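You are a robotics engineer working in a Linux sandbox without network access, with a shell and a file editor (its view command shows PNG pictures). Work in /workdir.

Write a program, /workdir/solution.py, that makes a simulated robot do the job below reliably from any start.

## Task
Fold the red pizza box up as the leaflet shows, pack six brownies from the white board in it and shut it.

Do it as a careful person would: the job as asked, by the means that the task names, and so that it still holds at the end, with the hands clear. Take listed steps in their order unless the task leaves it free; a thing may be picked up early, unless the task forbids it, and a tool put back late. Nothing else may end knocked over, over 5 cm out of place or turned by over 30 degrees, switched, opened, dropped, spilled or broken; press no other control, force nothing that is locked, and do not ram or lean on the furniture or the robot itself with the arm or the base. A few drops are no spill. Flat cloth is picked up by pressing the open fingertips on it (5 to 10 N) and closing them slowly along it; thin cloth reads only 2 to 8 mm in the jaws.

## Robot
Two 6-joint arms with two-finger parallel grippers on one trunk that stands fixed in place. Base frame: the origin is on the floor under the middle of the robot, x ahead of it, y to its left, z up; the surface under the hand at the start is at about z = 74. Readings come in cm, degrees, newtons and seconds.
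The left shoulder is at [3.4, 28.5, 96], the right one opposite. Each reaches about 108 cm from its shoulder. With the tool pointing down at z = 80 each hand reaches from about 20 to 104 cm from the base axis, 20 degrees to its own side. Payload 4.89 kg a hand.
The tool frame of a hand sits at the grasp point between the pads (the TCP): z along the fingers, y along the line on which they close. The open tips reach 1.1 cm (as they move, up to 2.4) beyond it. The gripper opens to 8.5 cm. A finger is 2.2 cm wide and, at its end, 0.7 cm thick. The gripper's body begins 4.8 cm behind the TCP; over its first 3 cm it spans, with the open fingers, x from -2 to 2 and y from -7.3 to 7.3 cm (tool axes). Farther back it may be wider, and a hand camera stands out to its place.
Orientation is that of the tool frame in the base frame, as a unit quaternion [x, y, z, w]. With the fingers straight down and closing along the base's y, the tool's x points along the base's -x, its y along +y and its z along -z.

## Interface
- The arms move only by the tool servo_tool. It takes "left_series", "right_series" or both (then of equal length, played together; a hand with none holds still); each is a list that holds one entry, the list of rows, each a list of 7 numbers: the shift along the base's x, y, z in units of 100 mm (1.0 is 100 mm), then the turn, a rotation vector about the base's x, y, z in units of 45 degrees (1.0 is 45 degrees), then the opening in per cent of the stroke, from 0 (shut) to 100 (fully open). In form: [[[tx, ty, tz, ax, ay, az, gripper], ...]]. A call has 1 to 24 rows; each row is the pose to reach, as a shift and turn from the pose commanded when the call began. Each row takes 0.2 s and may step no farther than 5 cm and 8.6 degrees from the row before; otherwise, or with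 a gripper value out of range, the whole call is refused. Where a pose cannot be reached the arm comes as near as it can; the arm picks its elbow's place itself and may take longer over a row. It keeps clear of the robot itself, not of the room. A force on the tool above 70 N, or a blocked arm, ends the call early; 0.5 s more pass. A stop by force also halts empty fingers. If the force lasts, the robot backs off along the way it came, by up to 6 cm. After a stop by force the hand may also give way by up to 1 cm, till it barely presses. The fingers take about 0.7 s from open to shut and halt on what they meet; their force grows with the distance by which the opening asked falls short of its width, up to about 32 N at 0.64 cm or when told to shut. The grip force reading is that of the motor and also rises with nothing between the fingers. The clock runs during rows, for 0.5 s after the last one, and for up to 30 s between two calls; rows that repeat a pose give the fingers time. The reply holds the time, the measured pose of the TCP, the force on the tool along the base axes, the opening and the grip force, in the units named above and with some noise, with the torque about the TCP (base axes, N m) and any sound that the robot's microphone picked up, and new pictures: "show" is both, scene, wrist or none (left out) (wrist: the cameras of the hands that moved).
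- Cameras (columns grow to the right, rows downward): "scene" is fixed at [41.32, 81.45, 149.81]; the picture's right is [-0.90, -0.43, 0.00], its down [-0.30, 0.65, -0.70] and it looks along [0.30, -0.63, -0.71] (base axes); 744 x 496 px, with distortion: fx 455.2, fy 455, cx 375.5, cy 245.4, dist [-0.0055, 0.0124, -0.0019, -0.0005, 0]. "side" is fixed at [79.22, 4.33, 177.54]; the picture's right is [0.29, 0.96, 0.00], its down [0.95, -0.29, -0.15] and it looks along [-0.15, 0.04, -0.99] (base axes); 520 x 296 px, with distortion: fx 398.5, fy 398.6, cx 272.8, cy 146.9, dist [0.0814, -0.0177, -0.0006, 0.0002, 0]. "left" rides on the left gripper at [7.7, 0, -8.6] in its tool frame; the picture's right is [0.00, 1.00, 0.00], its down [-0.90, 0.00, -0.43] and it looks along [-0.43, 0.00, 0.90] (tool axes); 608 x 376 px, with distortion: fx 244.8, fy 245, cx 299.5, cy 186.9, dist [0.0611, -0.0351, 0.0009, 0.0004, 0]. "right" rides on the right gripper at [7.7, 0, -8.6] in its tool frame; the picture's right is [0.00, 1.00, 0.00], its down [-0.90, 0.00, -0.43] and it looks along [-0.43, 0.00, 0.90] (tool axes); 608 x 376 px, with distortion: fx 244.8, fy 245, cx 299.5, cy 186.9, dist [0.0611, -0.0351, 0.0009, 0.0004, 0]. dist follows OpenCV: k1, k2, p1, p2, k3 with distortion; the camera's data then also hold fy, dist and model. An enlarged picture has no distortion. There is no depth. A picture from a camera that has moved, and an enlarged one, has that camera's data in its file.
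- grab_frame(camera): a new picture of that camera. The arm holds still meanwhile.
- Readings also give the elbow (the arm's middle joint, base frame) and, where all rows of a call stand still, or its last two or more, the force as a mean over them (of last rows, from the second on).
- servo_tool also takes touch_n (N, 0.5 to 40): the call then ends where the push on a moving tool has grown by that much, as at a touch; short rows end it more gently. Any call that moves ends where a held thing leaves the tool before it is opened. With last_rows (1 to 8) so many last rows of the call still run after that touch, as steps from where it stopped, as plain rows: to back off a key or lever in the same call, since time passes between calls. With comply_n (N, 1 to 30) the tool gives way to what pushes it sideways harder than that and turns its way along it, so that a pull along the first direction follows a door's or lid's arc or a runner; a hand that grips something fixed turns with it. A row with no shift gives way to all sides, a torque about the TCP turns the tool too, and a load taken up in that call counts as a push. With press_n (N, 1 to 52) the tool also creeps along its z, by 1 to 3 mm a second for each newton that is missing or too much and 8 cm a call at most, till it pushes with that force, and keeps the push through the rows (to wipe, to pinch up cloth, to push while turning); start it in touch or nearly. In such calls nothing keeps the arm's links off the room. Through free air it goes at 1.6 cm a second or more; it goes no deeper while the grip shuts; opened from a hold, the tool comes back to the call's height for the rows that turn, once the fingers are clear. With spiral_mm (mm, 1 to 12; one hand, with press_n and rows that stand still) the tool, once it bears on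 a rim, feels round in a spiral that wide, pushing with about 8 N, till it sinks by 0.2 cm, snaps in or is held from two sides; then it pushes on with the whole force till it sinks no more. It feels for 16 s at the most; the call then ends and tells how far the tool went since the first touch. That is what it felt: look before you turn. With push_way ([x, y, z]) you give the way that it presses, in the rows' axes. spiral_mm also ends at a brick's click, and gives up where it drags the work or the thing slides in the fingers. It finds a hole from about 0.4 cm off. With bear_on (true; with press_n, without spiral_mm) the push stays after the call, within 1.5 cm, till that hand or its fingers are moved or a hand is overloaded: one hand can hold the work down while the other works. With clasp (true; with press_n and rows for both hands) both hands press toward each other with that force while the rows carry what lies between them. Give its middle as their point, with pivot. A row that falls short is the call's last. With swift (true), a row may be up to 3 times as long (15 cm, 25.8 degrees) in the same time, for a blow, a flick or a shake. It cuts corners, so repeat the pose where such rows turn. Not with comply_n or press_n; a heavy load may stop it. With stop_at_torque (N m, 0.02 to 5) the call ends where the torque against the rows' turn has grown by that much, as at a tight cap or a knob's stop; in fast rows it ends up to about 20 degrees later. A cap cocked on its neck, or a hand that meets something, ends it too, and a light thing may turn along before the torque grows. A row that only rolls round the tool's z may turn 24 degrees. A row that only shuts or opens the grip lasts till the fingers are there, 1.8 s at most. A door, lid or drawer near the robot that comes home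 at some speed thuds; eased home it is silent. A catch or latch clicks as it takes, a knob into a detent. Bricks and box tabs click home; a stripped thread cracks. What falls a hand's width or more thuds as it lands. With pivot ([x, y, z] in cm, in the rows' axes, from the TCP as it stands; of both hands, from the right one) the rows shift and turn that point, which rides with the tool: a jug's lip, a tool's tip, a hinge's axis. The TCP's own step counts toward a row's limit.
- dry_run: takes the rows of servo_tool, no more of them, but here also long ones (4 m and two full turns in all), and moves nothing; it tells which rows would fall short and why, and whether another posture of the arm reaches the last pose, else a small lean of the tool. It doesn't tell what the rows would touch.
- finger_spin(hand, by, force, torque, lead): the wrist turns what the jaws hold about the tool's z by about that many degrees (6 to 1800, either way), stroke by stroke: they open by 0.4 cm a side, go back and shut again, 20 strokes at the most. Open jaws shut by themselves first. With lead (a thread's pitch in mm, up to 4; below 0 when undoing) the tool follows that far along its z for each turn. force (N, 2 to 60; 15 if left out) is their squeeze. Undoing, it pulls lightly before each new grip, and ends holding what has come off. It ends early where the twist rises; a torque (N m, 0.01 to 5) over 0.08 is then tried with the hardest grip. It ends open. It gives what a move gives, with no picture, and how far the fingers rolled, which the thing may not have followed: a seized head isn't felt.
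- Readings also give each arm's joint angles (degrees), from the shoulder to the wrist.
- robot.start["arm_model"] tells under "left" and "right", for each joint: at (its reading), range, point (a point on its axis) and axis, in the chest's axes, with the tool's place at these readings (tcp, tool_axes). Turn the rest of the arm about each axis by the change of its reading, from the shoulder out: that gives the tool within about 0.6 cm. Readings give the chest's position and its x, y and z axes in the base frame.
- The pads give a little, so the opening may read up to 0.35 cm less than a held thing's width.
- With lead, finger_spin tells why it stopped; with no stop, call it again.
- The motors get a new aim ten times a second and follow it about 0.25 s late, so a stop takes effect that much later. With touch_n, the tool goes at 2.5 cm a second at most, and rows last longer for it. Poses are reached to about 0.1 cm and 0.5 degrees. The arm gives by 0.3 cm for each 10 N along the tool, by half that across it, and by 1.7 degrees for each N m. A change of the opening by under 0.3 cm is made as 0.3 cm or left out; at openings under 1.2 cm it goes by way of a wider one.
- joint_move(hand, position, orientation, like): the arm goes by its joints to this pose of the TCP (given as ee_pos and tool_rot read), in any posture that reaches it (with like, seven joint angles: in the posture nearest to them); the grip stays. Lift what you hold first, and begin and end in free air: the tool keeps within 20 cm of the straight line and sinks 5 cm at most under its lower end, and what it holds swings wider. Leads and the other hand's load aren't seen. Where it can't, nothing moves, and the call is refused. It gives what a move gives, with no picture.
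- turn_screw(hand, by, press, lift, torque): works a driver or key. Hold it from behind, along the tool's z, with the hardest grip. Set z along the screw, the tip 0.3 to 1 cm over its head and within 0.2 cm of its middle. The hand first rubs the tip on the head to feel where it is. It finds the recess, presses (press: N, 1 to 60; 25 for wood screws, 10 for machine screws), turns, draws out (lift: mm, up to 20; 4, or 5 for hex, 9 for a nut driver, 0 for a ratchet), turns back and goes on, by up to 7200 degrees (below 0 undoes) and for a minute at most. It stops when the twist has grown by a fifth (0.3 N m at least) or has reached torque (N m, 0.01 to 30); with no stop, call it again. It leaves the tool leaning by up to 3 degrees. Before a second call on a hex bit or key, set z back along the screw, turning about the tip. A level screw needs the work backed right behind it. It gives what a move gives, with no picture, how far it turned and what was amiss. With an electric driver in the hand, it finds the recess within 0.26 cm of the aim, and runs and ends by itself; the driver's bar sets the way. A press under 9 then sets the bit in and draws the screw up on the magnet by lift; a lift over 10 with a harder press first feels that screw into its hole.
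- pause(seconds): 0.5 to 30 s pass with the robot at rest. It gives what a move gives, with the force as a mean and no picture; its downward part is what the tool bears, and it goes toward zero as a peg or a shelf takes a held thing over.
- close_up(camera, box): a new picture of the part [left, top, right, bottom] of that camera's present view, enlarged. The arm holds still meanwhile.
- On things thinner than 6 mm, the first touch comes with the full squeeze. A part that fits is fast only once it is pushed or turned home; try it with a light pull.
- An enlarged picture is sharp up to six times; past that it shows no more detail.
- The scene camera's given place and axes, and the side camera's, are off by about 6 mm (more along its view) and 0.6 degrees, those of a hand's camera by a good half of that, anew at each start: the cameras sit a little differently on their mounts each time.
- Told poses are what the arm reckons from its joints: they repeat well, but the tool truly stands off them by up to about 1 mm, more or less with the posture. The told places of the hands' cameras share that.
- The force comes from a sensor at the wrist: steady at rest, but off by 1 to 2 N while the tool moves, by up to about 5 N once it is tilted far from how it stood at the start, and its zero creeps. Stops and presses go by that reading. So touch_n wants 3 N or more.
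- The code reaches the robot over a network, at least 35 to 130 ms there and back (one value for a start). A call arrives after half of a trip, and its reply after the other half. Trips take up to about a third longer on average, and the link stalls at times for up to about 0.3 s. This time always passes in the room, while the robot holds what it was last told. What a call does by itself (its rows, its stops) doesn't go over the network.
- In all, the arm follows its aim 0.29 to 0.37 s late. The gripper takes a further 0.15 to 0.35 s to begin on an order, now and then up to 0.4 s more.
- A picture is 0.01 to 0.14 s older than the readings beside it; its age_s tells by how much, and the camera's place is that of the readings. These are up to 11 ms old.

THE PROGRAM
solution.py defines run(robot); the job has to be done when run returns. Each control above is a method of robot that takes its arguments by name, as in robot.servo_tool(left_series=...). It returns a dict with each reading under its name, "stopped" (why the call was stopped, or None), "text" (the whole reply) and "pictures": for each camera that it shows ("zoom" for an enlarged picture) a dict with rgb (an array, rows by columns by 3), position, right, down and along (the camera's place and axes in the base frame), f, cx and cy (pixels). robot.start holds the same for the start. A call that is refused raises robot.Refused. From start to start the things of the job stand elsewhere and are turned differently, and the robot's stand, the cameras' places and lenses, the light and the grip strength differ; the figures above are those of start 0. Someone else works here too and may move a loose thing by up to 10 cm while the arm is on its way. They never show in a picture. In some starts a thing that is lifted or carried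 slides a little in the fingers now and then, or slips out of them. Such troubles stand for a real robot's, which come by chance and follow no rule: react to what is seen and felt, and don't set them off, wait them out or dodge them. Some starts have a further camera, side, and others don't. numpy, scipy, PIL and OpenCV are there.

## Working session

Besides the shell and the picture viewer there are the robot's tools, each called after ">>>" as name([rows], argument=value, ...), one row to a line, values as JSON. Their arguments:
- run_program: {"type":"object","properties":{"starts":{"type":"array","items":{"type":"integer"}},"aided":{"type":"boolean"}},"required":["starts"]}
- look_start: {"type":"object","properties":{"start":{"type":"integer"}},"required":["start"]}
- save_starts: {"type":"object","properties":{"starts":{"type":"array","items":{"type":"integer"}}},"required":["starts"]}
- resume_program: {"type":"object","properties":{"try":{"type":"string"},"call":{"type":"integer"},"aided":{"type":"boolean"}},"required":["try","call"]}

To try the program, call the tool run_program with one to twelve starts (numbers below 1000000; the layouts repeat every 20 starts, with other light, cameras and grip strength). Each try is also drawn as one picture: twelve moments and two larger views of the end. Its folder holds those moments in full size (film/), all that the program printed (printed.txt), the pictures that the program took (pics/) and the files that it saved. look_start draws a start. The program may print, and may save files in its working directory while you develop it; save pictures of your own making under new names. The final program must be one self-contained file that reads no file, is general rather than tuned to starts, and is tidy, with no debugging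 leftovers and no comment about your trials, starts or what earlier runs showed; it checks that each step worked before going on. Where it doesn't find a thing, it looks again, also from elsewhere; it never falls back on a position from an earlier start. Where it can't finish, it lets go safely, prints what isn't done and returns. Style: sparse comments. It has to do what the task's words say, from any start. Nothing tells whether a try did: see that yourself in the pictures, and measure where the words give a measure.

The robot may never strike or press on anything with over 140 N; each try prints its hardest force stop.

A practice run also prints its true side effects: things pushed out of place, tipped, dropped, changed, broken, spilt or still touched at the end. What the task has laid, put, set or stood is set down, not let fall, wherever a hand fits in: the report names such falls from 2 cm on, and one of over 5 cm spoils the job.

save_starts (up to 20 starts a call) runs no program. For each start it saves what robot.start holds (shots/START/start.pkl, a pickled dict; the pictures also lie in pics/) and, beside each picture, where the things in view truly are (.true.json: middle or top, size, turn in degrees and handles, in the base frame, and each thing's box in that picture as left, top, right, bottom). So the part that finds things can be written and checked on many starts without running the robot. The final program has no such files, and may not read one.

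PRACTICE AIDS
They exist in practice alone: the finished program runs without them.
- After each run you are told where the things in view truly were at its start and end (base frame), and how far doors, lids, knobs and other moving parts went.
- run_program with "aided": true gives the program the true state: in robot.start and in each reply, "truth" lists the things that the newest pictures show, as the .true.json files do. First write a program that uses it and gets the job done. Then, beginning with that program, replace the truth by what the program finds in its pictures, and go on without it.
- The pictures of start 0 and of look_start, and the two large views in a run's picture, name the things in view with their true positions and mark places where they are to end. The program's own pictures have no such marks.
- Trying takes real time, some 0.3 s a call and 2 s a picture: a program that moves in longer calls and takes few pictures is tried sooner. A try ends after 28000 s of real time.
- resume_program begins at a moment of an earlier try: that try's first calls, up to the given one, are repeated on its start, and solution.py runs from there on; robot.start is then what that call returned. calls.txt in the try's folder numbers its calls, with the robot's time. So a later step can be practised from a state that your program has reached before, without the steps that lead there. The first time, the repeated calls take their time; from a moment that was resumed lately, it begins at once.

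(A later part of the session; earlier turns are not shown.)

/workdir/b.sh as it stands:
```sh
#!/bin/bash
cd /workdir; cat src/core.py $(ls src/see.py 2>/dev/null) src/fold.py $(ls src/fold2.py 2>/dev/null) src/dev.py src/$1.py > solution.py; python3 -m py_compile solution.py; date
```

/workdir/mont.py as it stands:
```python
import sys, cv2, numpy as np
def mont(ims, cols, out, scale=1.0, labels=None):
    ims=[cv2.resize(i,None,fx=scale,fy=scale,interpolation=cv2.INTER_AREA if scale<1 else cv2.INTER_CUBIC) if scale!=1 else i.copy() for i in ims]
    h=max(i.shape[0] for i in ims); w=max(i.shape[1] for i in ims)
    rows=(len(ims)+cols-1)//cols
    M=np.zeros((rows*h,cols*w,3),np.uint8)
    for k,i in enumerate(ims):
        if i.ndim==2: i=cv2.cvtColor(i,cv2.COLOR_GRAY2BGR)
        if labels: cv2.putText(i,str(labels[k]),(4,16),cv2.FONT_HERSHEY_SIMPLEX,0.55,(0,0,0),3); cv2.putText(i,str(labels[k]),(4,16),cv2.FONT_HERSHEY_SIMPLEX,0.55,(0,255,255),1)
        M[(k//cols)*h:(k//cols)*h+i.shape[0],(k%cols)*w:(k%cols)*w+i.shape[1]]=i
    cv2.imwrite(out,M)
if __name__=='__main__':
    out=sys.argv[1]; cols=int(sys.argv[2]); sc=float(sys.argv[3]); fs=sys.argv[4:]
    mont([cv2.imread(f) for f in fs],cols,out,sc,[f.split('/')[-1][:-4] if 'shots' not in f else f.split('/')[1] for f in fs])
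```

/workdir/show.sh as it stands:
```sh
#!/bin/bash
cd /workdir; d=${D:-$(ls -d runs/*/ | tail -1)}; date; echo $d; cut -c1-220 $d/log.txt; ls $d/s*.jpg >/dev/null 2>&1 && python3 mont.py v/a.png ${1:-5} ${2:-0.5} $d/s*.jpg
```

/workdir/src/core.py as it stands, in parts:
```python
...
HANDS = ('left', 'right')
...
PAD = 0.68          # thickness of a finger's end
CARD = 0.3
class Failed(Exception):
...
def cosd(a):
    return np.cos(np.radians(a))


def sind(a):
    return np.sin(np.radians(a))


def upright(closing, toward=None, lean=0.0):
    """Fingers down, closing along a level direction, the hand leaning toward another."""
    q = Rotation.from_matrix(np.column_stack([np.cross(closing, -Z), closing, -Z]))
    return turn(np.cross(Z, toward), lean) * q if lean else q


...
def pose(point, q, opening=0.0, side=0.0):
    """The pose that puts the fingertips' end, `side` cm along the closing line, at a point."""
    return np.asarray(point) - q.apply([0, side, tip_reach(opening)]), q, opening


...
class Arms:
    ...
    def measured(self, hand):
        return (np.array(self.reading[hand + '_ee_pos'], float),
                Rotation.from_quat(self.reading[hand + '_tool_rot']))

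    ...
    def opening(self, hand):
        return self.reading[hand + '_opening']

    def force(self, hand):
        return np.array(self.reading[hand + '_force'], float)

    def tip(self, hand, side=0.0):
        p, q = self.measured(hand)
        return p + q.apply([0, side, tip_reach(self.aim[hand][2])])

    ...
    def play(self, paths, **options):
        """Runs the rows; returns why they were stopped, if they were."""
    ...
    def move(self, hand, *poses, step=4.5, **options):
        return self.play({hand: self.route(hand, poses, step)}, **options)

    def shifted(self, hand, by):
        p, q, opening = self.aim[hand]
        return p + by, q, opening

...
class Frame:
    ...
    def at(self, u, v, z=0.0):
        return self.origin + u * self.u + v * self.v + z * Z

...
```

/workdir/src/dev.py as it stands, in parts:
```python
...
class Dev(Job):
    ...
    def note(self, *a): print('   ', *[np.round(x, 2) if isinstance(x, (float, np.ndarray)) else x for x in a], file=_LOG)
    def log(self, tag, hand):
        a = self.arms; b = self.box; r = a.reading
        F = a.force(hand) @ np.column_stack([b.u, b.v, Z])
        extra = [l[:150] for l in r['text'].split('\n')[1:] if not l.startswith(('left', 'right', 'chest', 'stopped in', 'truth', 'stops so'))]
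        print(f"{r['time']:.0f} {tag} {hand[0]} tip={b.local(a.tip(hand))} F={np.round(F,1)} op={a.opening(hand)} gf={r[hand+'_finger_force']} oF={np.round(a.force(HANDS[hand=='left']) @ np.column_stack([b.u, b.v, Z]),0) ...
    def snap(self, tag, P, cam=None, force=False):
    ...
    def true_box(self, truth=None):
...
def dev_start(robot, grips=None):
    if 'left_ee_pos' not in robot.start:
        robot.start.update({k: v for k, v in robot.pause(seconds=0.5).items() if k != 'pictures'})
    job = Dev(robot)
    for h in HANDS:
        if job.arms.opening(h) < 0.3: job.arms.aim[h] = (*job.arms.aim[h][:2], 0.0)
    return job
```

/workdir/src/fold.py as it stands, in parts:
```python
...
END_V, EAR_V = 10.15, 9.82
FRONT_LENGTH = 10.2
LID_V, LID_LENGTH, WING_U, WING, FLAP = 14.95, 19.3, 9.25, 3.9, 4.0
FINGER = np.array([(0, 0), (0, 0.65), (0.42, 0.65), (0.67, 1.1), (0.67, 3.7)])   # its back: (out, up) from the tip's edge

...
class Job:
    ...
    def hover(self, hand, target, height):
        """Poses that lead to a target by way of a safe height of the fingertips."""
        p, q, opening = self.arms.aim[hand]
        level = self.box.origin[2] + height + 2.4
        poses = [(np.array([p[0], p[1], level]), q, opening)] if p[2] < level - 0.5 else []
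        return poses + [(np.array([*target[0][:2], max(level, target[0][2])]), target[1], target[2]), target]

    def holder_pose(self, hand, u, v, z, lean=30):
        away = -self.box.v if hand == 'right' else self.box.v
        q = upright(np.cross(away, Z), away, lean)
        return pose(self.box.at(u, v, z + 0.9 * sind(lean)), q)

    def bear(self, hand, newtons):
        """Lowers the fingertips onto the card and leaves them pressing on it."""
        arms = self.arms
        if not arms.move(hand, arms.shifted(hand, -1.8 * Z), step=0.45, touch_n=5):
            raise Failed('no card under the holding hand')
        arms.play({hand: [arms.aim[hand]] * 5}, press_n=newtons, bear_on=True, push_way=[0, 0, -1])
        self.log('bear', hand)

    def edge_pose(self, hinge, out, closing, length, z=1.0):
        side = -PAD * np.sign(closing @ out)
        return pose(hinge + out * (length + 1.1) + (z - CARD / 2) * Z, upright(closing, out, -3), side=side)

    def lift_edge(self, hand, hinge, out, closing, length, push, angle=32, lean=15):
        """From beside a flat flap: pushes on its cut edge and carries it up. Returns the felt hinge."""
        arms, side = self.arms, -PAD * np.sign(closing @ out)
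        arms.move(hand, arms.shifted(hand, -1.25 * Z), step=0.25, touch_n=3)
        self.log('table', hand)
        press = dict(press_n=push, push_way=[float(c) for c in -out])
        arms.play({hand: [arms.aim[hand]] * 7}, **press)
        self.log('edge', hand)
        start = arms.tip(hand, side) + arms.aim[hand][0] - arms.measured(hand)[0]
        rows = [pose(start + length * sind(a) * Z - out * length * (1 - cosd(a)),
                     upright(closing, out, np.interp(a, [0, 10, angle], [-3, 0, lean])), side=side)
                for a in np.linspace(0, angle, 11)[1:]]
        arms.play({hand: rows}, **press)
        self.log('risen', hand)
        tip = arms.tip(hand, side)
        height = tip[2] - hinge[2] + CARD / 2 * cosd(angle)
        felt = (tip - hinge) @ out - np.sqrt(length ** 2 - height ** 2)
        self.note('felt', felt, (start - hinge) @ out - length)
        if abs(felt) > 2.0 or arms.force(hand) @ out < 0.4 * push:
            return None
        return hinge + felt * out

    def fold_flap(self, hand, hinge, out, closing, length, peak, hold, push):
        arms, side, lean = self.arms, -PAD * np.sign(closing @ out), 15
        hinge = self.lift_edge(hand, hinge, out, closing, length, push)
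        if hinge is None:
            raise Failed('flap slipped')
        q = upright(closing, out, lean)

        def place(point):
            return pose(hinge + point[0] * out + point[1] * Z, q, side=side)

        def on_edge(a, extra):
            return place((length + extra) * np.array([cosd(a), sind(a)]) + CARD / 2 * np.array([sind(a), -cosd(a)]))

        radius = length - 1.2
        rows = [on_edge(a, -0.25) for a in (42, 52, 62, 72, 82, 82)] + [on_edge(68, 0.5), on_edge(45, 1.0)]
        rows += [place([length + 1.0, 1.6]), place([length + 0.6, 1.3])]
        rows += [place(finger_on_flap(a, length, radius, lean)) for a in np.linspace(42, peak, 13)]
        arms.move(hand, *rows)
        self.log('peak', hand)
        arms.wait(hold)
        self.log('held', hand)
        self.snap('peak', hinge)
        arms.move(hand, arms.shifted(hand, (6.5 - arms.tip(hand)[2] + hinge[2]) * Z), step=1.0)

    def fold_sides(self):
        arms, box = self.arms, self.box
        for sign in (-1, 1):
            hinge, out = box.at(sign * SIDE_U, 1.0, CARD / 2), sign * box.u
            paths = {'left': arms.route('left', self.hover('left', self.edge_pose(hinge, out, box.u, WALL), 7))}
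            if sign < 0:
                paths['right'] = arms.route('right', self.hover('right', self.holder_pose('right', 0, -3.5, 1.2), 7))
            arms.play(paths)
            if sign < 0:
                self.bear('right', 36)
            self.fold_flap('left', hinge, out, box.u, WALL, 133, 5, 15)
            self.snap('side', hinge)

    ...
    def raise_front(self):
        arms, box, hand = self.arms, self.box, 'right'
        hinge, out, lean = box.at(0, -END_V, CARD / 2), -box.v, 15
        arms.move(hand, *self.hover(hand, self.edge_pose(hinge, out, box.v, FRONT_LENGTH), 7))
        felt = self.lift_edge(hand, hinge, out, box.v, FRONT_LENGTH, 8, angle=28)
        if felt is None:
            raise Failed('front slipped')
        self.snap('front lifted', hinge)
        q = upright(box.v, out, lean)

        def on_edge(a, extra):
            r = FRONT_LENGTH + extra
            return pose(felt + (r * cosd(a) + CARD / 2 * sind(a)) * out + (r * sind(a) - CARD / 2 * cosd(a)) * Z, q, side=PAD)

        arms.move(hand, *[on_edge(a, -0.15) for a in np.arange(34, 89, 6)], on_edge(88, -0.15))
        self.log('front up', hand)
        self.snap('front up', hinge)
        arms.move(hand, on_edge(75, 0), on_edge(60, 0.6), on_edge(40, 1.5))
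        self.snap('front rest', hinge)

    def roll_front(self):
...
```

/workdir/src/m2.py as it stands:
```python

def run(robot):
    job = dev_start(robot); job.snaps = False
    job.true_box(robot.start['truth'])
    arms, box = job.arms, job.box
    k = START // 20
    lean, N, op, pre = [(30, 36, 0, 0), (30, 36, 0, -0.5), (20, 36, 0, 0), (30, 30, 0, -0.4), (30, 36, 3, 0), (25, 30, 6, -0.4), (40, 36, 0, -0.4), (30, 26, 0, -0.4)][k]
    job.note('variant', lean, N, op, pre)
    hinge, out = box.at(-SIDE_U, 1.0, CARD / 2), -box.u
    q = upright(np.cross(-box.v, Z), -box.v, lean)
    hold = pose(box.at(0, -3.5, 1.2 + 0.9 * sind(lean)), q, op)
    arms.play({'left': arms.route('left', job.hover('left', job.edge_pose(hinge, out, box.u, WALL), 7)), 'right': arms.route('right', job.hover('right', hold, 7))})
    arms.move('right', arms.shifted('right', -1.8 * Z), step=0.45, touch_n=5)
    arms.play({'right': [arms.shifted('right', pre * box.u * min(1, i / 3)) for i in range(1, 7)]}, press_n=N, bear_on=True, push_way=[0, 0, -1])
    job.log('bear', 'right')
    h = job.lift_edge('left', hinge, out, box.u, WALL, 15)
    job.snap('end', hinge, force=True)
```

```bash
cd /workdir; for n in 11 31 51 71 91 111 131 151; do grep -v "box\|table" runs/014_start$n/log.txt | cut -c1-420; done
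```

```text
    variant 30 36 0 0
7 bear r tip=[-0.05 -3.54  0.78] F=[-9.5 -6.8 36.3] op=0.0 gf=23.3 oF=[-0. -0.  1.] 
11 edge l tip=[-14.88   0.98  -0.31] F=[-0.2  0.6  0.6] op=0.0 gf=27.0 oF=[-1. -3.  5.] stopped in row 6 (right hand): the force on the tool passed its limit at 70 N (the readings are from after the stop); the commanded pose is now the measured one
13 risen l tip=[-10.47   0.99   2.08] F=[-0.   0.1  1.1] op=0.0 gf=26.7 oF=[-1. -1.  4.] 
    felt -4.09 -0.25
    [1] end:  [([63.6, 26.2, 74.1], -5.0, 0)]
    variant 30 36 0 -0.5
7 bear r tip=[-0.08 -3.51  0.79] F=[ 3.7 -2.2 35.2] op=0.0 gf=16.2 oF=[-0.  0.  0.] 
11 edge l tip=[-14.94   0.98  -0.15] F=[-15.2  -0.3   2.9] op=0.0 gf=20.4 oF=[ 4. -2. 35.] 
14 risen l tip=[-14.06   1.02   2.11] F=[-14.2   2.    1.4] op=0.0 gf=20.0 oF=[ 7. -3. 34.] 
    felt -0.48 -0.41
    [1] end: LS=30 [([62.9, 26.2, 74.1], -5.0, 0)]
    variant 20 36 0 0
7 bear r tip=[ 0.02 -3.53  0.57] F=[-8.3 -7.1 35.7] op=0.0 gf=20.5 oF=[0. 1. 0.] 
12 edge l tip=[-14.79   1.06  -0.24] F=[-12.7   1.7   5. ] op=0.0 gf=24.7 oF=[-3. -5. 34.] 
15 risen l tip=[-13.62   1.12   2.02] F=[-13.3   2.   -0.6] op=0.0 gf=24.8 oF=[ 2. -4. 35.] 
    felt -0.97 -0.53
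    [1] end: LS=30 [([63.3, 26.2, 74.1], -5.0, 0)]
    variant 30 30 0 -0.4
7 bear r tip=[-0.04 -3.51  0.72] F=[ 4.2 -1.3 30.3] op=0.0 gf=20.1 oF=[ 0. -0.  0.] 
11 edge l tip=[-14.85   1.05  -0.24] F=[-11.6   2.7   2.6] op=0.0 gf=17.9 oF=[ 7. -3. 30.] 
14 risen l tip=[-13.8    1.09   2.07] F=[-13.8   3.3  -0.5] op=0.0 gf=17.3 oF=[ 8. -3. 29.] 
    felt -0.76 -0.45
    [1] end: LS=31 [([63.1, 26.1, 74.1], -5.0, 0)]
    variant 30 36 3 0
7 bear r tip=[ 0.05 -3.5   0.82] F=[-5.4 -4.6 35.8] op=3.2 gf=6.3 oF=[1. 0. 1.] 
11 edge l tip=[-14.84   1.03  -0.2 ] F=[-11.6   1.9   1.9] op=0.0 gf=23.9 oF=[-2. -2. 35.] 
14 risen l tip=[-13.66   1.1    2.08] F=[-13.8   2.1   2.5] op=0.0 gf=24.2 oF=[ 0. -1. 35.] 
    felt -0.9 -0.46
    [1] end: LS=32 [([63.3, 26.2, 74.1], -5.0, 0)]
    variant 25 30 6 -0.4
7 bear r tip=[-0.09 -3.48  0.65] F=[ 0.9 -4.3 29.4] op=6.17 gf=11.5 oF=[-0. -0.  0.] 
10 edge l tip=[-14.96   1.    -0.2 ] F=[-14.2   1.1   3.2] op=0.0 gf=33.8 oF=[ 2. -3. 29.] 
13 risen l tip=[-13.77   1.07   2.08] F=[-13.6   2.2   1.4] op=0.0 gf=33.9 oF=[ 2. -1. 30.] 
    felt -0.79 -0.38
    [1] end: LS=32 [([63.1, 26.1, 74.1], -5.0, 0)]
    variant 40 36 0 -0.4
7 bear r tip=[ 0.02 -3.53  0.93] F=[ 3.3 -1.  34.9] op=0.0 gf=16.7 oF=[-0.  0.  0.] 
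11 edge l tip=[-14.96   1.06  -0.14] F=[-15.7   0.5   3.3] op=0.0 gf=19.9 oF=[ 4. -1. 34.] 
14 risen l tip=[-13.98   1.1    2.11] F=[-11.3   1.4   0.5] op=0.0 gf=19.5 oF=[ 5. -0. 34.] 
    felt -0.56 -0.4
    [1] end: LS=32 [([62.9, 26.2, 74.1], -5.0, 0)]
    variant 30 26 0 -0.4
7 bear r tip=[-0.03 -3.55  0.78] F=[ 3.5 -3.8 26. ] op=0.0 gf=25.9 oF=[ 0. -0.  1.] 
11 edge l tip=[-14.85   1.03  -0.2 ] F=[-12.9   1.7   3.5] op=0.0 gf=28.5 oF=[ 6. -3. 25.] 
14 risen l tip=[-13.79   1.1    2.06] F=[-12.4   2.    0.9] op=0.0 gf=28.8 oF=[ 8. -4. 26.] 
    felt -0.78 -0.47
    [1] end: LS=31 [([63.0, 26.2, 74.1], -5.0, 0)]
```

```bash
cd /workdir && python3 - <<'EOF'
s=open('src/fold.py').read()
s=s.replace('''        return pose(self.box.at(u, v, z + 0.9 * sind(lean)), q)''','''        return pose(self.box.at(u, v, z + 0.9 * sind(lean)), q, 3.0)''')
s=s.replace('''        arms.play({hand: [arms.aim[hand]] * 5}, press_n=newtons, bear_on=True, push_way=[0, 0, -1])''','''        # pressing down, the arm stretches away from its shoulder; drawing it in a little undoes that
        stretch = (arms.aim[hand][0] - SHOULDER[hand]) * [1, 1, 0]
        stretch *= 0.012 * newtons / np.linalg.norm(stretch)
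        rows = [arms.shifted(hand, -stretch * share) for share in (0.3, 0.6, 1, 1, 1, 1)]
        arms.play({hand: rows}, press_n=newtons, bear_on=True, push_way=[0, 0, -1])''')
s=s.replace("self.bear('right', 36)","self.bear('right', 34)")
s=s.replace("FRONT_LENGTH = 10.2\n","FRONT_LENGTH = 10.2\nSHOULDER = {'left': np.array([6, 42, 96]), 'right': np.array([6, -42, 96])}\n")
open('src/fold.py','w').write(s)
EOF
./b.sh m1
```

```text
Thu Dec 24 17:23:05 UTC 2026
```

>>> run_program(starts=[11], aided=true)

```text
start 11: the program ran to its end; ended at 102 s after 47 calls; force stops 0; side effects: cake box is still touched; picture: runs/015_start11/film.png
truly, at the start (base frame, cm): red pizza box middle [62.8, 26.2, 74.1], turned -5.0 degrees; brownie middle [57.7, -6.5, 76.2], turned 89.0 degrees; red pizza box inside top [62.8, 26.4, 74.3], turned -5.0 degrees; brownie middle [57.7, -14.5, 76.2], turned 86.0 degrees; brownie middle [65.7, -6.5, 76.2], turned 93.0 degrees; brownie middle [65.7, -14.5, 76.2], turned 96.0 degrees; brownie middle [73.7, -14.4, 76.2], turned 87.0 degrees; brownie middle [73.7, -6.4, 76.2], turned 94.0 degrees; skinning box front clip middle [67.0, -30.1, 74.6], turned to 0.0 degrees (shut 0.0, open 90.0); skinning box right clip middle [56.7, -37.5, 74.6], turned to 0.0 degrees (shut 0.0, open 90.0); skinning box lid middle [67.0, -37.5, 75.7], turned -180.0 degrees; red pizza box left front ear middle [49.8, 14.4, 74.1], turned to -0.0 degrees (shut 90.0, open 0.0); red pizza box left side middle [50.8, 27.1, 74.1], turned to 0.0 degrees (shut 90.0, open 0.0); skinning box back clip middle [67.0, -44.8, 74.6], turned to 0.0 degrees (shut 0.0, open 90.0); red pizza box front wall middle [61.8, 13.6, 74.1], turned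 to -0.0 degrees (shut 90.0, open 0.0); red pizza box wall top middle [61.6, 10.9, 74.1], turned to -0.0 degrees (shut 90.0, open 0.0)
truly, at the end (base frame, cm): red pizza box middle [63.1, 26.0, 74.1], turned -5.0 degrees; brownie middle [57.7, -6.5, 76.2], turned 89.0 degrees; red pizza box inside top [63.1, 26.1, 74.3], turned -5.0 degrees; brownie middle [57.7, -14.5, 76.2], turned 86.0 degrees; brownie middle [65.7, -6.5, 76.2], turned 93.0 degrees; brownie middle [65.7, -14.5, 76.2], turned 96.0 degrees; brownie middle [73.7, -14.4, 76.2], turned 87.0 degrees; brownie middle [73.7, -6.4, 76.2], turned 94.0 degrees; red pizza box back wall middle [64.2, 38.5, 74.1], turned to 0.2 degrees (shut 90.0, open 0.0); red pizza box inner wall middle [61.5, 8.0, 74.2], turned to -0.0 degrees (shut 90.0, open 0.0); red pizza box wall top middle [61.7, 10.7, 74.2], turned to -0.0 degrees (shut 90.0, open 0.0); red pizza box front wall middle [62.0, 13.4, 74.2], turned to 0.1 degrees (shut 90.0, open 0.0); red pizza box left back ear middle [52.3, 39.5, 74.7], turned to 0.1 degrees (shut 90.0, open 0.0); red pizza box right back ear middle [76.2, 37.4, 74.6], turned to 0.3 degrees (shut 90.0, open 0.0); red pizza box left side middle [51.1, 27.0, 74.7], turned to 13.9 degrees (shut 90.0, open 0.0); red pizza box right side middle [75.1, 24.9, 74.6], turned to 10.3 degrees (shut 90.0, open 0.0)
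truly, parts that move: skinning box front clip turns from 0 (shut) to 90 (open) degrees: 0 at the start, 0 to 0 on the way, 0 at the end; skinning box right clip turns from 0 (shut) to 90 (open) degrees: 0 at the start, 0 to 0 on the way, 0 at the end; red pizza box left front ear turns from 90 (shut) to 0 (open) degrees: -0 at the start, -0 to 0.1 on the way, 0 at the end; red pizza box left side turns from 90 (shut) to 0 (open) degrees: 0 at the start, 0 to 28.6 on the way, 13.9 at the end; skinning box back clip turns from 0 (shut) to 90 (open) degrees: 0 at the start, 0 to 0 on the way, 0 at the end; red pizza box front wall turns from 90 (shut) to 0 (open) degrees: -0 at the start, -0 to 0.2 on the way, 0.1 at the end; red pizza box wall top turns from 90 (shut) to 0 (open) degrees: -0 at the start, -0 to -0 on the way, -0 at the end; red pizza box left back ear turns from 90 (shut) to 0 (open) degrees: 0 at the start, 0 to 0.1 on the way, 0.1 at the end
```

```bash
cd /workdir; cut -c1-200 runs/015_start11/log.txt
```

```text
    box [62.8 26.2 74. ] -4.49
8 bear r tip=[-0.16 -3.53  0.73] F=[-4.6  3.4 33.2] op=3.19 gf=4.4 oF=[0. 0. 1.] 
10 table l tip=[-16.31   1.01  -0.2 ] F=[0.2 0.8 0.3] op=0.0 gf=25.9 oF=[-5.  2. 34.] 
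12 edge l tip=[-14.78   1.01  -0.26] F=[-12.9   1.6   3.4] op=0.0 gf=26.3 oF=[-1.  2. 32.] 
15 risen l tip=[-13.69   1.03   1.99] F=[-14.3   0.3   1.2] op=0.0 gf=26.1 oF=[ 2. -1. 32.] 
    felt -0.91 -0.54
20 peak l tip=[-6.76  0.92  2.94] F=[ 0.1 -0.1  1.2] op=0.0 gf=26.7 oF=[ 1. -2. 33.] 
26 held l tip=[-6.75  0.93  2.95] F=[ 0.1 -0.1  1.3] op=0.0 gf=26.2 oF=[ 1. -1. 33.] 
    [1] peak: LS=14 [([63.4, 26.0, 74.1], -6.0, 0)]
    [2] side: LS=14 [([63.4, 26.0, 74.1], -6.0, 0)]
32 table l tip=[16.22  1.04 -0.1 ] F=[ 0.7 -0.7  2.3] op=0.0 gf=26.3 oF=[ 1. -2. 33.] stopped in row 6 (left hand): the force on the tool changed 
34 edge l tip=[15.4   1.12 -0.05] F=[12.9  1.7 -0.2] op=0.0 gf=25.8 oF=[-2. -2. 33.] 
36 risen l tip=[14.4   1.17  2.33] F=[12.5  3.5  1.5] op=0.0 gf=26.3 oF=[-4. -2. 34.] 
    felt -0.02 0.08
43 peak l tip=[7.79 0.94 2.65] F=[0.6 1.2 0.3] op=0.0 gf=26.5 oF=[-2. -2. 34.] 
48 held l tip=[7.74 0.92 2.62] F=[ 0.4  0.9 -0.3] op=0.0 gf=26.6 oF=[-3. -2. 34.] 
    [3] peak: RS=10 LS=14 [([63.1, 26.0, 74.1], -5.0, 0)]
    [4] side: RS=10 LS=14 [([63.1, 26.0, 74.1], -5.0, 0)]
    box [63.1 26.  74. ] -4.87
57 ear l tip=[6.41 7.9  2.34] F=[-0.   0.3  0.8] op=0.0 gf=26.4 oF=[-2. -2. 33.] 
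    [5] ear: RS=10 LS=14 [([63.1, 26.0, 74.1], -5.0, 0)]
65 ear l tip=[-6.54  7.91  2.34] F=[0.2 0.6 0.4] op=0.0 gf=26.1 oF=[-3. -1. 34.] 
    [6] ear: LS=14 RS=10 [([63.1, 26.0, 74.1], -5.0, 0)]
76 bear l tip=[-0.14  6.44  0.48] F=[-0.9 -2.7 31.5] op=3.17 gf=5.2 oF=[-0. -0. -0.] 
84 ear r tip=[ 6.53 -7.83  2.38] F=[-0.3 -0.5  0.4] op=0.0 gf=26.4 oF=[-1. -2. 32.] 
    [7] ear: RS=10 [([63.1, 26.0, 74.1], -5.0, 0)]
92 ear r tip=[-6.47 -7.83  2.35] F=[ 0.3 -0.8  0. ] op=0.0 gf=26.5 oF=[-0. -2. 29.] 
    [8] ear: LS=14 [([63.1, 26.0, 74.1], -5.0, 0)]
    [9] ears: LS=14 [([63.1, 26.0, 74.1], -5.0, 0)]
    box [63.1 26.  74. ] -5.03
97 table r tip=[  0.08 -22.12   0.02] F=[1.3 0.3 1.6] op=0.0 gf=26.4 oF=[-0. -2. 29.] stopped in row 6 (right hand): the force on the tool changed
99 edge r tip=[  0.03 -21.3    0.02] F=[ 0.5 -1.9  1.9] op=0.0 gf=26.5 oF=[-0. -2. 29.] 
102 risen r tip=[  0.04 -18.25   4.6 ] F=[-0.5 -0.7  0.4] op=0.0 gf=26.3 oF=[-0. -2. 29.] 
    felt -1.57 0.27
    FAILED front slipped
    [10] failed: LS=14 RS=10 [([63.1, 26.0, 74.1], -5.0, 0)]
```

```bash
cd /workdir && python3 - <<'EOF'
s=open('src/fold.py').read()
a=s.index("        press = dict(press_n=push"); b=s.index("        self.log('risen', hand)")
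s=s[:a]+'''        if not arms.move(hand, arms.shifted(hand, -2.3 * out), step=0.3, touch_n=4):
            return None
        self.log('edge', hand)
        start = arms.tip(hand, side)
        rows = [pose(start + length * sind(a) * Z - out * length * (1 - cosd(a)),
                     upright(closing, out, np.interp(a, [0, 10, angle], [-3, 0, lean])), side=side)
                for a in [0] * 5 + list(np.linspace(0, angle, 11)[1:])]
        arms.play({hand: rows}, press_n=push, push_way=[float(c) for c in -out])
'''+s[b:]
s=s.replace('''        def on_edge(a, extra):
            return place((length + extra) * np.array([cosd(a), sind(a)]) + CARD / 2 * np.array([sind(a), -cosd(a)]))
''','''        def on_edge(a, extra):
            return place((length + extra) * np.array([cosd(a), sind(a)]) + CARD / 2 * np.array([sind(a), -cosd(a)]) - [0.4, 0])
''')
s=s.replace("on_edge(68, 0.5), on_edge(45, 1.0)]","on_edge(68, 0.6), on_edge(45, 1.3)]")
s=s.replace("return pose(felt + (r * cosd(a) + CARD / 2 * sind(a)) * out","return pose(felt + (r * cosd(a) + CARD / 2 * sind(a) - 0.3) * out")
s=s.replace("on_edge(60, 0.6), on_edge(40, 1.5))","on_edge(60, 0.8), on_edge(40, 1.8))")
s=s.replace('''        self.log('peak', hand)
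''','''        self.log('peak', hand)
        if arms.force(hand) @ out < 2:
            raise Failed('flap slipped later')
''')
s=s.replace("FRONT_LENGTH, 8, angle=28)","FRONT_LENGTH, 9, angle=28)")
open('src/fold.py','w').write(s)
EOF
./b.sh m1
```

```text
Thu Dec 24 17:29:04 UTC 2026
```

>>> run_program(starts=[11], aided=true)

```text
start 11: the program ran to its end; ended at 104 s after 47 calls; force stops 0; side effects: cake box is still touched; picture: runs/016_start11/film.png
truly, at the start (base frame, cm): red pizza box middle [62.8, 26.2, 74.1], turned -5.0 degrees; brownie middle [57.7, -6.5, 76.2], turned 89.0 degrees; red pizza box inside top [62.8, 26.4, 74.3], turned -5.0 degrees; brownie middle [57.7, -14.5, 76.2], turned 86.0 degrees; brownie middle [65.7, -6.5, 76.2], turned 93.0 degrees; brownie middle [65.7, -14.5, 76.2], turned 96.0 degrees; brownie middle [73.7, -14.4, 76.2], turned 87.0 degrees; brownie middle [73.7, -6.4, 76.2], turned 94.0 degrees; skinning box front clip middle [67.0, -30.1, 74.6], turned to 0.0 degrees (shut 0.0, open 90.0); skinning box right clip middle [56.7, -37.5, 74.6], turned to 0.0 degrees (shut 0.0, open 90.0); skinning box lid middle [67.0, -37.5, 75.7], turned -180.0 degrees; red pizza box left front ear middle [49.8, 14.4, 74.1], turned to -0.0 degrees (shut 90.0, open 0.0); red pizza box left side middle [50.8, 27.1, 74.1], turned to 0.0 degrees (shut 90.0, open 0.0); skinning box back clip middle [67.0, -44.8, 74.6], turned to 0.0 degrees (shut 0.0, open 90.0); red pizza box front wall middle [61.8, 13.6, 74.1], turned to -0.0 degrees (shut 90.0, open 0.0); red pizza box wall top middle [61.6, 10.9, 74.1], turned to -0.0 degrees (shut 90.0, open 0.0)
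truly, at the end (base frame, cm): red pizza box middle [63.1, 26.0, 74.1], turned -5.0 degrees; brownie middle [57.7, -6.5, 76.2], turned 89.0 degrees; red pizza box inside top [63.1, 26.2, 74.3], turned -5.0 degrees; brownie middle [57.7, -14.5, 76.2], turned 86.0 degrees; brownie middle [65.7, -6.5, 76.2], turned 93.0 degrees; brownie middle [65.7, -14.5, 76.2], turned 96.0 degrees; brownie middle [73.7, -14.4, 76.2], turned 87.0 degrees; brownie middle [73.7, -6.4, 76.2], turned 94.0 degrees; red pizza box back wall middle [64.2, 38.5, 74.1], turned to 0.2 degrees (shut 90.0, open 0.0); red pizza box inner wall middle [61.5, 8.1, 74.2], turned to -0.1 degrees (shut 90.0, open 0.0); red pizza box wall top middle [61.7, 10.7, 74.2], turned to -0.3 degrees (shut 90.0, open 0.0); red pizza box left back ear middle [56.2, 37.1, 77.2], turned to 75.4 degrees (shut 90.0, open 0.0); red pizza box right back ear middle [71.8, 35.8, 77.2], turned to 75.6 degrees (shut 90.0, open 0.0); red pizza box front wall middle [62.0, 13.5, 74.2], turned to 0.4 degrees (shut 90.0, open 0.0); red pizza box right front ear middle [69.7, 14.9, 77.3], turned to 77.0 degrees (shut 90.0, open 0.0); red pizza box left front ear middle [54.6, 16.1, 77.3], turned to 75.1 degrees (shut 90.0, open 0.0)
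truly, parts that move: skinning box front clip turns from 0 (shut) to 90 (open) degrees: 0 at the start, 0 to 0 on the way, 0 at the end; skinning box right clip turns from 0 (shut) to 90 (open) degrees: 0 at the start, 0 to 0 on the way, 0 at the end; red pizza box left front ear turns from 90 (shut) to 0 (open) degrees: -0 at the start, -0 to 136.8 on the way, 75.1 at the end; red pizza box left side turns from 90 (shut) to 0 (open) degrees: 0 at the start, 0 to 133.4 on the way, 73.2 at the end; skinning box back clip turns from 0 (shut) to 90 (open) degrees: 0 at the start, 0 to 0 on the way, 0 at the end; red pizza box front wall turns from 90 (shut) to 0 (open) degrees: -0 at the start, -0 to 0.4 on the way, 0.4 at the end; red pizza box wall top turns from 90 (shut) to 0 (open) degrees: -0 at the start, -0.3 to -0 on the way, -0.3 at the end; red pizza box left back ear turns from 90 (shut) to 0 (open) degrees: 0 at the start, 0 to 137.2 on the way, 75.4 at the end
```

```bash
cd /workdir && ./show.sh 5 0.5
```

```text
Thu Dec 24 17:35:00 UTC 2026
runs/016_start11/
    box [62.8 26.2 74. ] -4.49
8 bear r tip=[-0.16 -3.53  0.73] F=[-4.6  3.4 33.2] op=3.19 gf=4.4 oF=[0. 0. 1.] 
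10 table l tip=[-16.31   1.01  -0.2 ] F=[0.2 0.8 0.3] op=0.0 gf=25.9 oF=[-5.  2. 34.] 
12 edge l tip=[-15.08   1.    -0.19] F=[0.4 0.3 0.6] op=0.0 gf=26.9 oF=[-4.  3. 33.] stopped in row 7 (left hand): the force on the tool changed 
15 risen l tip=[-13.55   1.01   2.06] F=[-10.4   0.6   1.2] op=0.0 gf=26.5 oF=[ 1. -0. 32.] 
    felt -1.02 -0.05
21 peak l tip=[-6.89  0.91  2.91] F=[-4.7  0.5  2.3] op=0.0 gf=26.4 oF=[ 0. -1. 33.] 
26 held l tip=[-6.86  0.91  2.91] F=[-3.8  0.3  2.4] op=0.0 gf=26.7 oF=[-0. -1. 33.] 
    [1] peak: LS=133 [([63.4, 26.0, 74.1], -6.0, 0)]
    [2] side: LS=77 [([63.4, 26.0, 74.1], -6.0, 0)]
33 table l tip=[16.19  1.04 -0.13] F=[0.8 0.3 1.8] op=0.0 gf=26.5 oF=[ 0. -1. 33.] 
35 edge l tip=[15.57  1.01 -0.1 ] F=[0.8 1.3 1.7] op=0.0 gf=26.2 oF=[-1. -2. 33.] stopped in row 5 (left hand): the force on the tool changed 
38 risen l tip=[14.37  1.14  2.38] F=[12.2  2.   1. ] op=0.0 gf=26.1 oF=[-4. -1. 34.] 
    felt -0.02 0.45
44 peak l tip=[7.86 0.93 2.69] F=[5.9 0.2 1.2] op=0.0 gf=26.5 oF=[-3. -2. 34.] 
49 held l tip=[7.82 0.93 2.7 ] F=[5.2 1.3 1.4] op=0.0 gf=26.5 oF=[-3. -2. 34.] 
    [3] peak: RS=134 LS=77 [([63.1, 26.0, 74.1], -5.0, 0)]
    [4] side: RS=78 LS=77 [([63.1, 26.0, 74.1], -5.0, 0)]
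    box [63.1 26.  74. ] -4.8
58 ear l tip=[6.48 7.79 2.4 ] F=[-0.3  1.1  0.1] op=0.0 gf=26.1 oF=[-3. -0. 34.] 
    [5] ear: RB=138 RS=76 LS=77 [([63.1, 26.0, 74.1], -5.0, 0)]
66 ear l tip=[-6.49  7.85  2.41] F=[0.2 1.  0.5] op=0.0 gf=26.2 oF=[-2. -0. 34.] 
    [6] ear: LB=137 LS=76 RS=74 [([63.1, 26.0, 74.1], -5.0, 0)]
78 bear l tip=[-0.11  6.49  0.49] F=[ 1.6 -2.1 29.5] op=3.12 gf=6.2 oF=[-0. -0. -0.] 
86 ear r tip=[ 6.49 -7.88  2.39] F=[-0.4 -0.5 -0.2] op=0.0 gf=26.7 oF=[ 1. -2. 29.] 
    [7] ear: RF=138 LB=75 RB=76 RS=76 LS=74 [([63.1, 26.0, 74.1], -5.0, 0)]
94 ear r tip=[-6.49 -7.86  2.37] F=[ 0.3 -1.2  0. ] op=0.0 gf=26.5 oF=[ 1. -2. 29.] 
    [8] ear: LF=137 LB=75 RB=76 LS=77 RS=73 [([63.1, 26.0, 74.1], -5.0, 0)]
    [9] ears: LF=75 LB=75 RB=76 LS=73 RS=73 [([63.1, 26.0, 74.1], -5.0, 0)]
    box [63.1 26.  74. ] -5.04
99 table r tip=[ -0.   -22.09  -0.  ] F=[ 0.4 -0.7 -0.1] op=0.0 gf=27.2 oF=[ 1. -2. 29.] stopped in row 6 (right hand): the force on the tool changed
101 edge r tip=[ -0.01 -21.74   0.05] F=[ 0.4 -0.2 -0.1] op=0.0 gf=27.0 oF=[ 0. -2. 29.] stopped in row 3 (right hand): the force on the tool changed
104 risen r tip=[  0.01 -19.27   4.61] F=[-0.6 -0.8  0.3] op=0.0 gf=27.1 oF=[ 0. -1. 29.] 
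    felt -0.55 0.71
    FAILED front slipped
    [10] failed: LB=75 RB=76 RF=77 LF=75 [([63.1, 26.0, 74.1], -5.0, 0)]
```

```bash
cd /workdir && tail -8 runs/016_start11/calls.txt; python3 - <<'EOF'
s=open('src/fold.py').read()
a=s.index("        if not arms.move(hand, arms.shifted(hand, -2.3 * out)"); b=s.index("        self.log('risen', hand)")
s=s[:a]+'''        press = dict(press_n=push, push_way=[float(c) for c in -out])
        for way in (0.8, 0.2, 0.0, None):
            if way is None:
                return None
            arms.play({hand: [arms.shifted(hand, -way * min(k / 3, 1) * out) for k in range(1, 7)]}, **press)
            self.log('edge', hand)
            if arms.force(hand) @ out > 0.6 * push:
                break
        start = arms.tip(hand, side) + arms.aim[hand][0] - arms.measured(hand)[0]
        rows = [pose(start + length * sind(a) * Z - out * length * (1 - cosd(a)),
                     upright(closing, out, np.interp(a, [0, 10, angle], [-3, 0, lean])), side=side)
                for a in np.linspace(0, angle, 11)[1:]]
        arms.play({hand: rows}, **press)
'''+s[b:]
s=s.replace("FRONT_LENGTH, 9, angle=28)","FRONT_LENGTH, 10, angle=28)")
open('src/fold.py','w').write(s)
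s=open('src/dev.py').read()
s+='''

def resumed(robot):
    job = dev_start(robot)
    for h in HANDS:
        if 0.3 <= job.arms.opening(h) < 8: job.arms.aim[h] = (*job.arms.aim[h][:2], job.arms.opening(h) - 0.15)
    job.snap('resumed', np.array([62., 25, 74]), force=True)
    job.true_box()
    return job
'''
open('src/dev.py','w').write(s)
open('src/m2.py','w').write('''
def run(robot):
    job = resumed(robot)
    try:
        job.raise_front()
        job.true_box()
        job.roll_front()
    except Failed as e:
        job.note('FAILED', str(e)); job.snap('failed', job.box.at(0, 0))
''')
EOF
./b.sh m2
```

```text
40 94.0 s close_up
41 95.3 s servo_tool
42 95.4 s close_up
43 97.3 s servo_tool
44 99.3 s servo_tool
45 100.6 s servo_tool
46 104.3 s servo_tool
47 104.4 s close_up
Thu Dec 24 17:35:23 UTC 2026
```

>>> resume_program(try="016_start11", call=41, aided=true)

```text
start 11: the program ran to its end; ended at 104 s after 7 calls; force stops 0; side effects: cake box is still touched; picture: runs/017_start11/film.png
truly, at the start (base frame, cm): red pizza box middle [62.8, 26.2, 74.1], turned -5.0 degrees; brownie middle [57.7, -6.5, 76.2], turned 89.0 degrees; red pizza box inside top [62.8, 26.4, 74.3], turned -5.0 degrees; brownie middle [57.7, -14.5, 76.2], turned 86.0 degrees; brownie middle [65.7, -6.5, 76.2], turned 93.0 degrees; brownie middle [65.7, -14.5, 76.2], turned 96.0 degrees; brownie middle [73.7, -14.4, 76.2], turned 87.0 degrees; brownie middle [73.7, -6.4, 76.2], turned 94.0 degrees; skinning box front clip middle [67.0, -30.1, 74.6], turned to 0.0 degrees (shut 0.0, open 90.0); skinning box right clip middle [56.7, -37.5, 74.6], turned to 0.0 degrees (shut 0.0, open 90.0); skinning box lid middle [67.0, -37.5, 75.7],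 turned -180.0 degrees; red pizza box left front ear middle [49.8, 14.4, 74.1], turned to -0.0 degrees (shut 90.0, open 0.0); red pizza box left side middle [50.8, 27.1, 74.1], turned to 0.0 degrees (shut 90.0, open 0.0); skinning box back clip middle [67.0, -44.8, 74.6], turned to 0.0 degrees (shut 0.0, open 90.0); red pizza box front wall middle [61.8, 13.6, 74.1], turned to -0.0 degrees (shut 90.0, open 0.0); red pizza box wall top middle [61.6, 10.9, 74.1], turned to -0.0 degrees (shut 90.0, open 0.0)
truly, at the end (base frame, cm): red pizza box middle [63.1, 26.0, 74.1], turned -5.0 degrees; brownie middle [57.7, -6.5, 76.2], turned 89.0 degrees; red pizza box inside top [63.1, 26.2, 74.3], turned -5.0 degrees; brownie middle [57.7, -14.5, 76.2], turned 86.0 degrees; brownie middle [65.7, -6.5, 76.2], turned 93.0 degrees; brownie middle [65.7, -14.5, 76.2], turned 96.0 degrees; brownie middle [73.7, -14.4, 76.2], turned 87.0 degrees; brownie middle [73.7, -6.4, 76.2], turned 94.0 degrees; red pizza box back wall middle [64.2, 38.6, 74.1], turned to 0.2 degrees (shut 90.0, open 0.0); red pizza box inner wall middle [61.5, 8.1, 74.2], turned to -0.3 degrees (shut 90.0, open 0.0); red pizza box wall top middle [61.8, 10.8, 74.2], turned to -0.4 degrees (shut 90.0, open 0.0); red pizza box left back ear middle [56.2, 37.2, 77.2], turned to 75.4 degrees (shut 90.0, open 0.0); red pizza box right back ear middle [71.8, 35.8, 77.2], turned to 75.6 degrees (shut 90.0, open 0.0); red pizza box front wall middle [62.0, 13.5, 74.2], turned to 0.5 degrees (shut 90.0, open 0.0); red pizza box left front ear middle [54.6, 16.2, 77.3], turned to 75.1 degrees (shut 90.0, open 0.0); red pizza box right front ear middle [69.8, 15.0, 77.3], turned to 77.0 degrees (shut 90.0, open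 0.0)
truly, parts that move: skinning box front clip turns from 0 (shut) to 90 (open) degrees: 0 at the start, 0 to 0 on the way, 0 at the end; skinning box right clip turns from 0 (shut) to 90 (open) degrees: 0 at the start, 0 to 0 on the way, 0 at the end; red pizza box left front ear turns from 90 (shut) to 0 (open) degrees: -0 at the start, -0 to 136.8 on the way, 75.1 at the end; red pizza box left side turns from 90 (shut) to 0 (open) degrees: 0 at the start, 0 to 133.4 on the way, 73.2 at the end; skinning box back clip turns from 0 (shut) to 90 (open) degrees: 0 at the start, 0 to 0 on the way, 0 at the end; red pizza box front wall turns from 90 (shut) to 0 (open) degrees: -0 at the start, -0 to 0.5 on the way, 0.5 at the end; red pizza box wall top turns from 90 (shut) to 0 (open) degrees: -0 at the start, -0.4 to -0 on the way, -0.4 at the end; red pizza box left back ear turns from 90 (shut) to 0 (open) degrees: 0 at the start, 0 to 137.2 on the way, 75.4 at the end
```

```bash
cd /workdir && ./show.sh 5 0.5
```

```text
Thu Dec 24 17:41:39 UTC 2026
runs/017_start11/
    [1] resumed: LF=75 LB=75 RB=76 LS=73 RS=73 [([63.1, 26.0, 74.1], -5.0, 0)]
    box [63.1 26.  74. ] -5.04
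100 table r tip=[ -0.01 -22.1    0.04] F=[ 0.1 -0.4  0.1] op=0.0 gf=26.8 oF=[ 1. -2. 29.] stopped in row 6 (right hand): the force on the tool changed
102 edge r tip=[  0.02 -20.74   0.02] F=[ -0.  -10.1   0.3] op=0.0 gf=26.1 oF=[ 1. -1. 29.] 
104 risen r tip=[  0.01 -19.16   4.53] F=[-0.8 -1.   0. ] op=0.0 gf=27.1 oF=[ 0. -1. 29.] 
    felt -0.7 -0.44
    FAILED front slipped
    [2] failed: LB=75 RB=76 LF=75 RF=77 [([63.1, 26.0, 74.1], -5.0, 0)]
```

View /workdir/v/a.png

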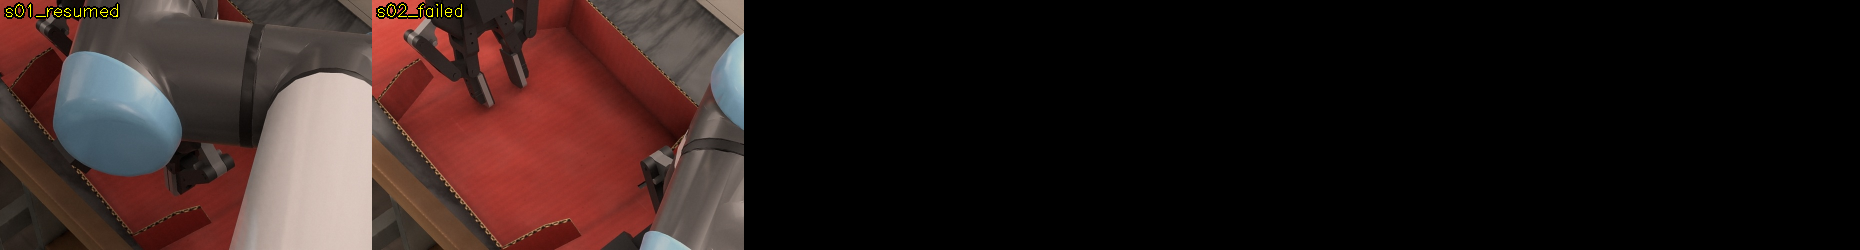

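```bash
cd /workdir && cat > src/m2.py <<'EOF'
def run(robot):
    job = resumed(robot); job.half = 8
    arms, box, hand = job.arms, job.box, 'right'
    hinge, out, closing, length = box.at(0, -END_V, CARD / 2), -box.v, box.v, FRONT_LENGTH
    arms.move(hand, *job.hover(hand, job.edge_pose(hinge, out, box.v, FRONT_LENGTH), 7))
    side = PAD
    arms.move(hand, arms.shifted(hand, -1.25 * Z), step=0.25, touch_n=3)
    press = dict(press_n=10, push_way=[float(c) for c in -out])
    arms.play({hand: [arms.shifted(hand, -0.8 * min(k / 3, 1) * out) for k in range(1, 7)]}, **press)
    job.log('edge', hand); job.snap('e', hinge, cam='right')
    for dz in (0.15, 0.2, 0.3, 0.4, 0.5, 0.6, 0.8):
        arms.play({hand: [arms.shifted(hand, dz * k / 3 * Z) for k in range(1, 4)]}, **press)
        job.log('up', hand); job.snap('e', hinge, cam='right')
EOF
./b.sh m2
```

```text
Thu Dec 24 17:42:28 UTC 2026
```

>>> resume_program(try="016_start11", call=41, aided=true)

```text
start 11: the program ran to its end; ended at 112 s after 20 calls; force stops 0; side effects: cake box is still touched; picture: runs/018_start11/film.png
truly, at the start (base frame, cm): red pizza box middle [62.8, 26.2, 74.1], turned -5.0 degrees; brownie middle [57.7, -6.5, 76.2], turned 89.0 degrees; red pizza box inside top [62.8, 26.4, 74.3], turned -5.0 degrees; brownie middle [57.7, -14.5, 76.2], turned 86.0 degrees; brownie middle [65.7, -6.5, 76.2], turned 93.0 degrees; brownie middle [65.7, -14.5, 76.2], turned 96.0 degrees; brownie middle [73.7, -14.4, 76.2], turned 87.0 degrees; brownie middle [73.7, -6.4, 76.2], turned 94.0 degrees; skinning box front clip middle [67.0, -30.1, 74.6], turned to 0.0 degrees (shut 0.0, open 90.0); skinning box right clip middle [56.7, -37.5, 74.6], turned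 to 0.0 degrees (shut 0.0, open 90.0); skinning box lid middle [67.0, -37.5, 75.7], turned -180.0 degrees; red pizza box left front ear middle [49.8, 14.4, 74.1], turned to -0.0 degrees (shut 90.0, open 0.0); red pizza box left side middle [50.8, 27.1, 74.1], turned to 0.0 degrees (shut 90.0, open 0.0); skinning box back clip middle [67.0, -44.8, 74.6], turned to 0.0 degrees (shut 0.0, open 90.0); red pizza box front wall middle [61.8, 13.6, 74.1], turned to -0.0 degrees (shut 90.0, open 0.0); red pizza box wall top middle [61.6, 10.9, 74.1], turned to -0.0 degrees (shut 90.0, open 0.0)
truly, at the end (base frame, cm): red pizza box middle [63.1, 26.1, 74.1], turned -5.0 degrees; brownie middle [57.7, -6.5, 76.2], turned 89.0 degrees; red pizza box inside top [63.1, 26.3, 74.3], turned -5.0 degrees; brownie middle [57.7, -14.5, 76.2], turned 86.0 degrees; brownie middle [65.7, -6.5, 76.2], turned 93.0 degrees; brownie middle [65.7, -14.5, 76.2], turned 96.0 degrees; brownie middle [73.7, -14.4, 76.2], turned 87.0 degrees; brownie middle [73.7, -6.4, 76.2], turned 94.0 degrees; red pizza box inner wall middle [61.5, 8.2, 74.3], turned to 0.8 degrees (shut 90.0, open 0.0); red pizza box back wall middle [64.2, 38.6, 74.1], turned to 0.2 degrees (shut 90.0, open 0.0); red pizza box wall top middle [61.8, 10.8, 74.2], turned to 0.7 degrees (shut 90.0, open 0.0); red pizza box left back ear middle [56.2, 37.2, 77.2], turned to 75.4 degrees (shut 90.0, open 0.0); red pizza box front wall middle [62.0, 13.6, 74.2], turned to 0.3 degrees (shut 90.0, open 0.0); red pizza box right back ear middle [71.8, 35.9, 77.2], turned to 75.6 degrees (shut 90.0, open 0.0); red pizza box left front ear middle [54.6, 16.2, 77.3], turned to 75.1 degrees (shut 90.0, open 0.0); red pizza box right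 front ear middle [69.8, 15.0, 77.3], turned to 77.0 degrees (shut 90.0, open 0.0)
truly, parts that move: skinning box front clip turns from 0 (shut) to 90 (open) degrees: 0 at the start, 0 to 0 on the way, 0 at the end; skinning box right clip turns from 0 (shut) to 90 (open) degrees: 0 at the start, 0 to 0 on the way, 0 at the end; red pizza box left front ear turns from 90 (shut) to 0 (open) degrees: -0 at the start, -0 to 75.6 on the way, 75.1 at the end; red pizza box left side turns from 90 (shut) to 0 (open) degrees: 0 at the start, 0 to 73.2 on the way, 73.2 at the end; skinning box back clip turns from 0 (shut) to 90 (open) degrees: 0 at the start, 0 to 0 on the way, 0 at the end; red pizza box front wall turns from 90 (shut) to 0 (open) degrees: -0 at the start, -0 to 4.1 on the way, 0.3 at the end; red pizza box wall top turns from 90 (shut) to 0 (open) degrees: -0 at the start, -0 to 4.4 on the way, 0.7 at the end; red pizza box back wall turns from 90 (shut) to 0 (open) degrees: 0.2 at the start, 0.2 to 0.2 on the way, 0.2 at the end
```

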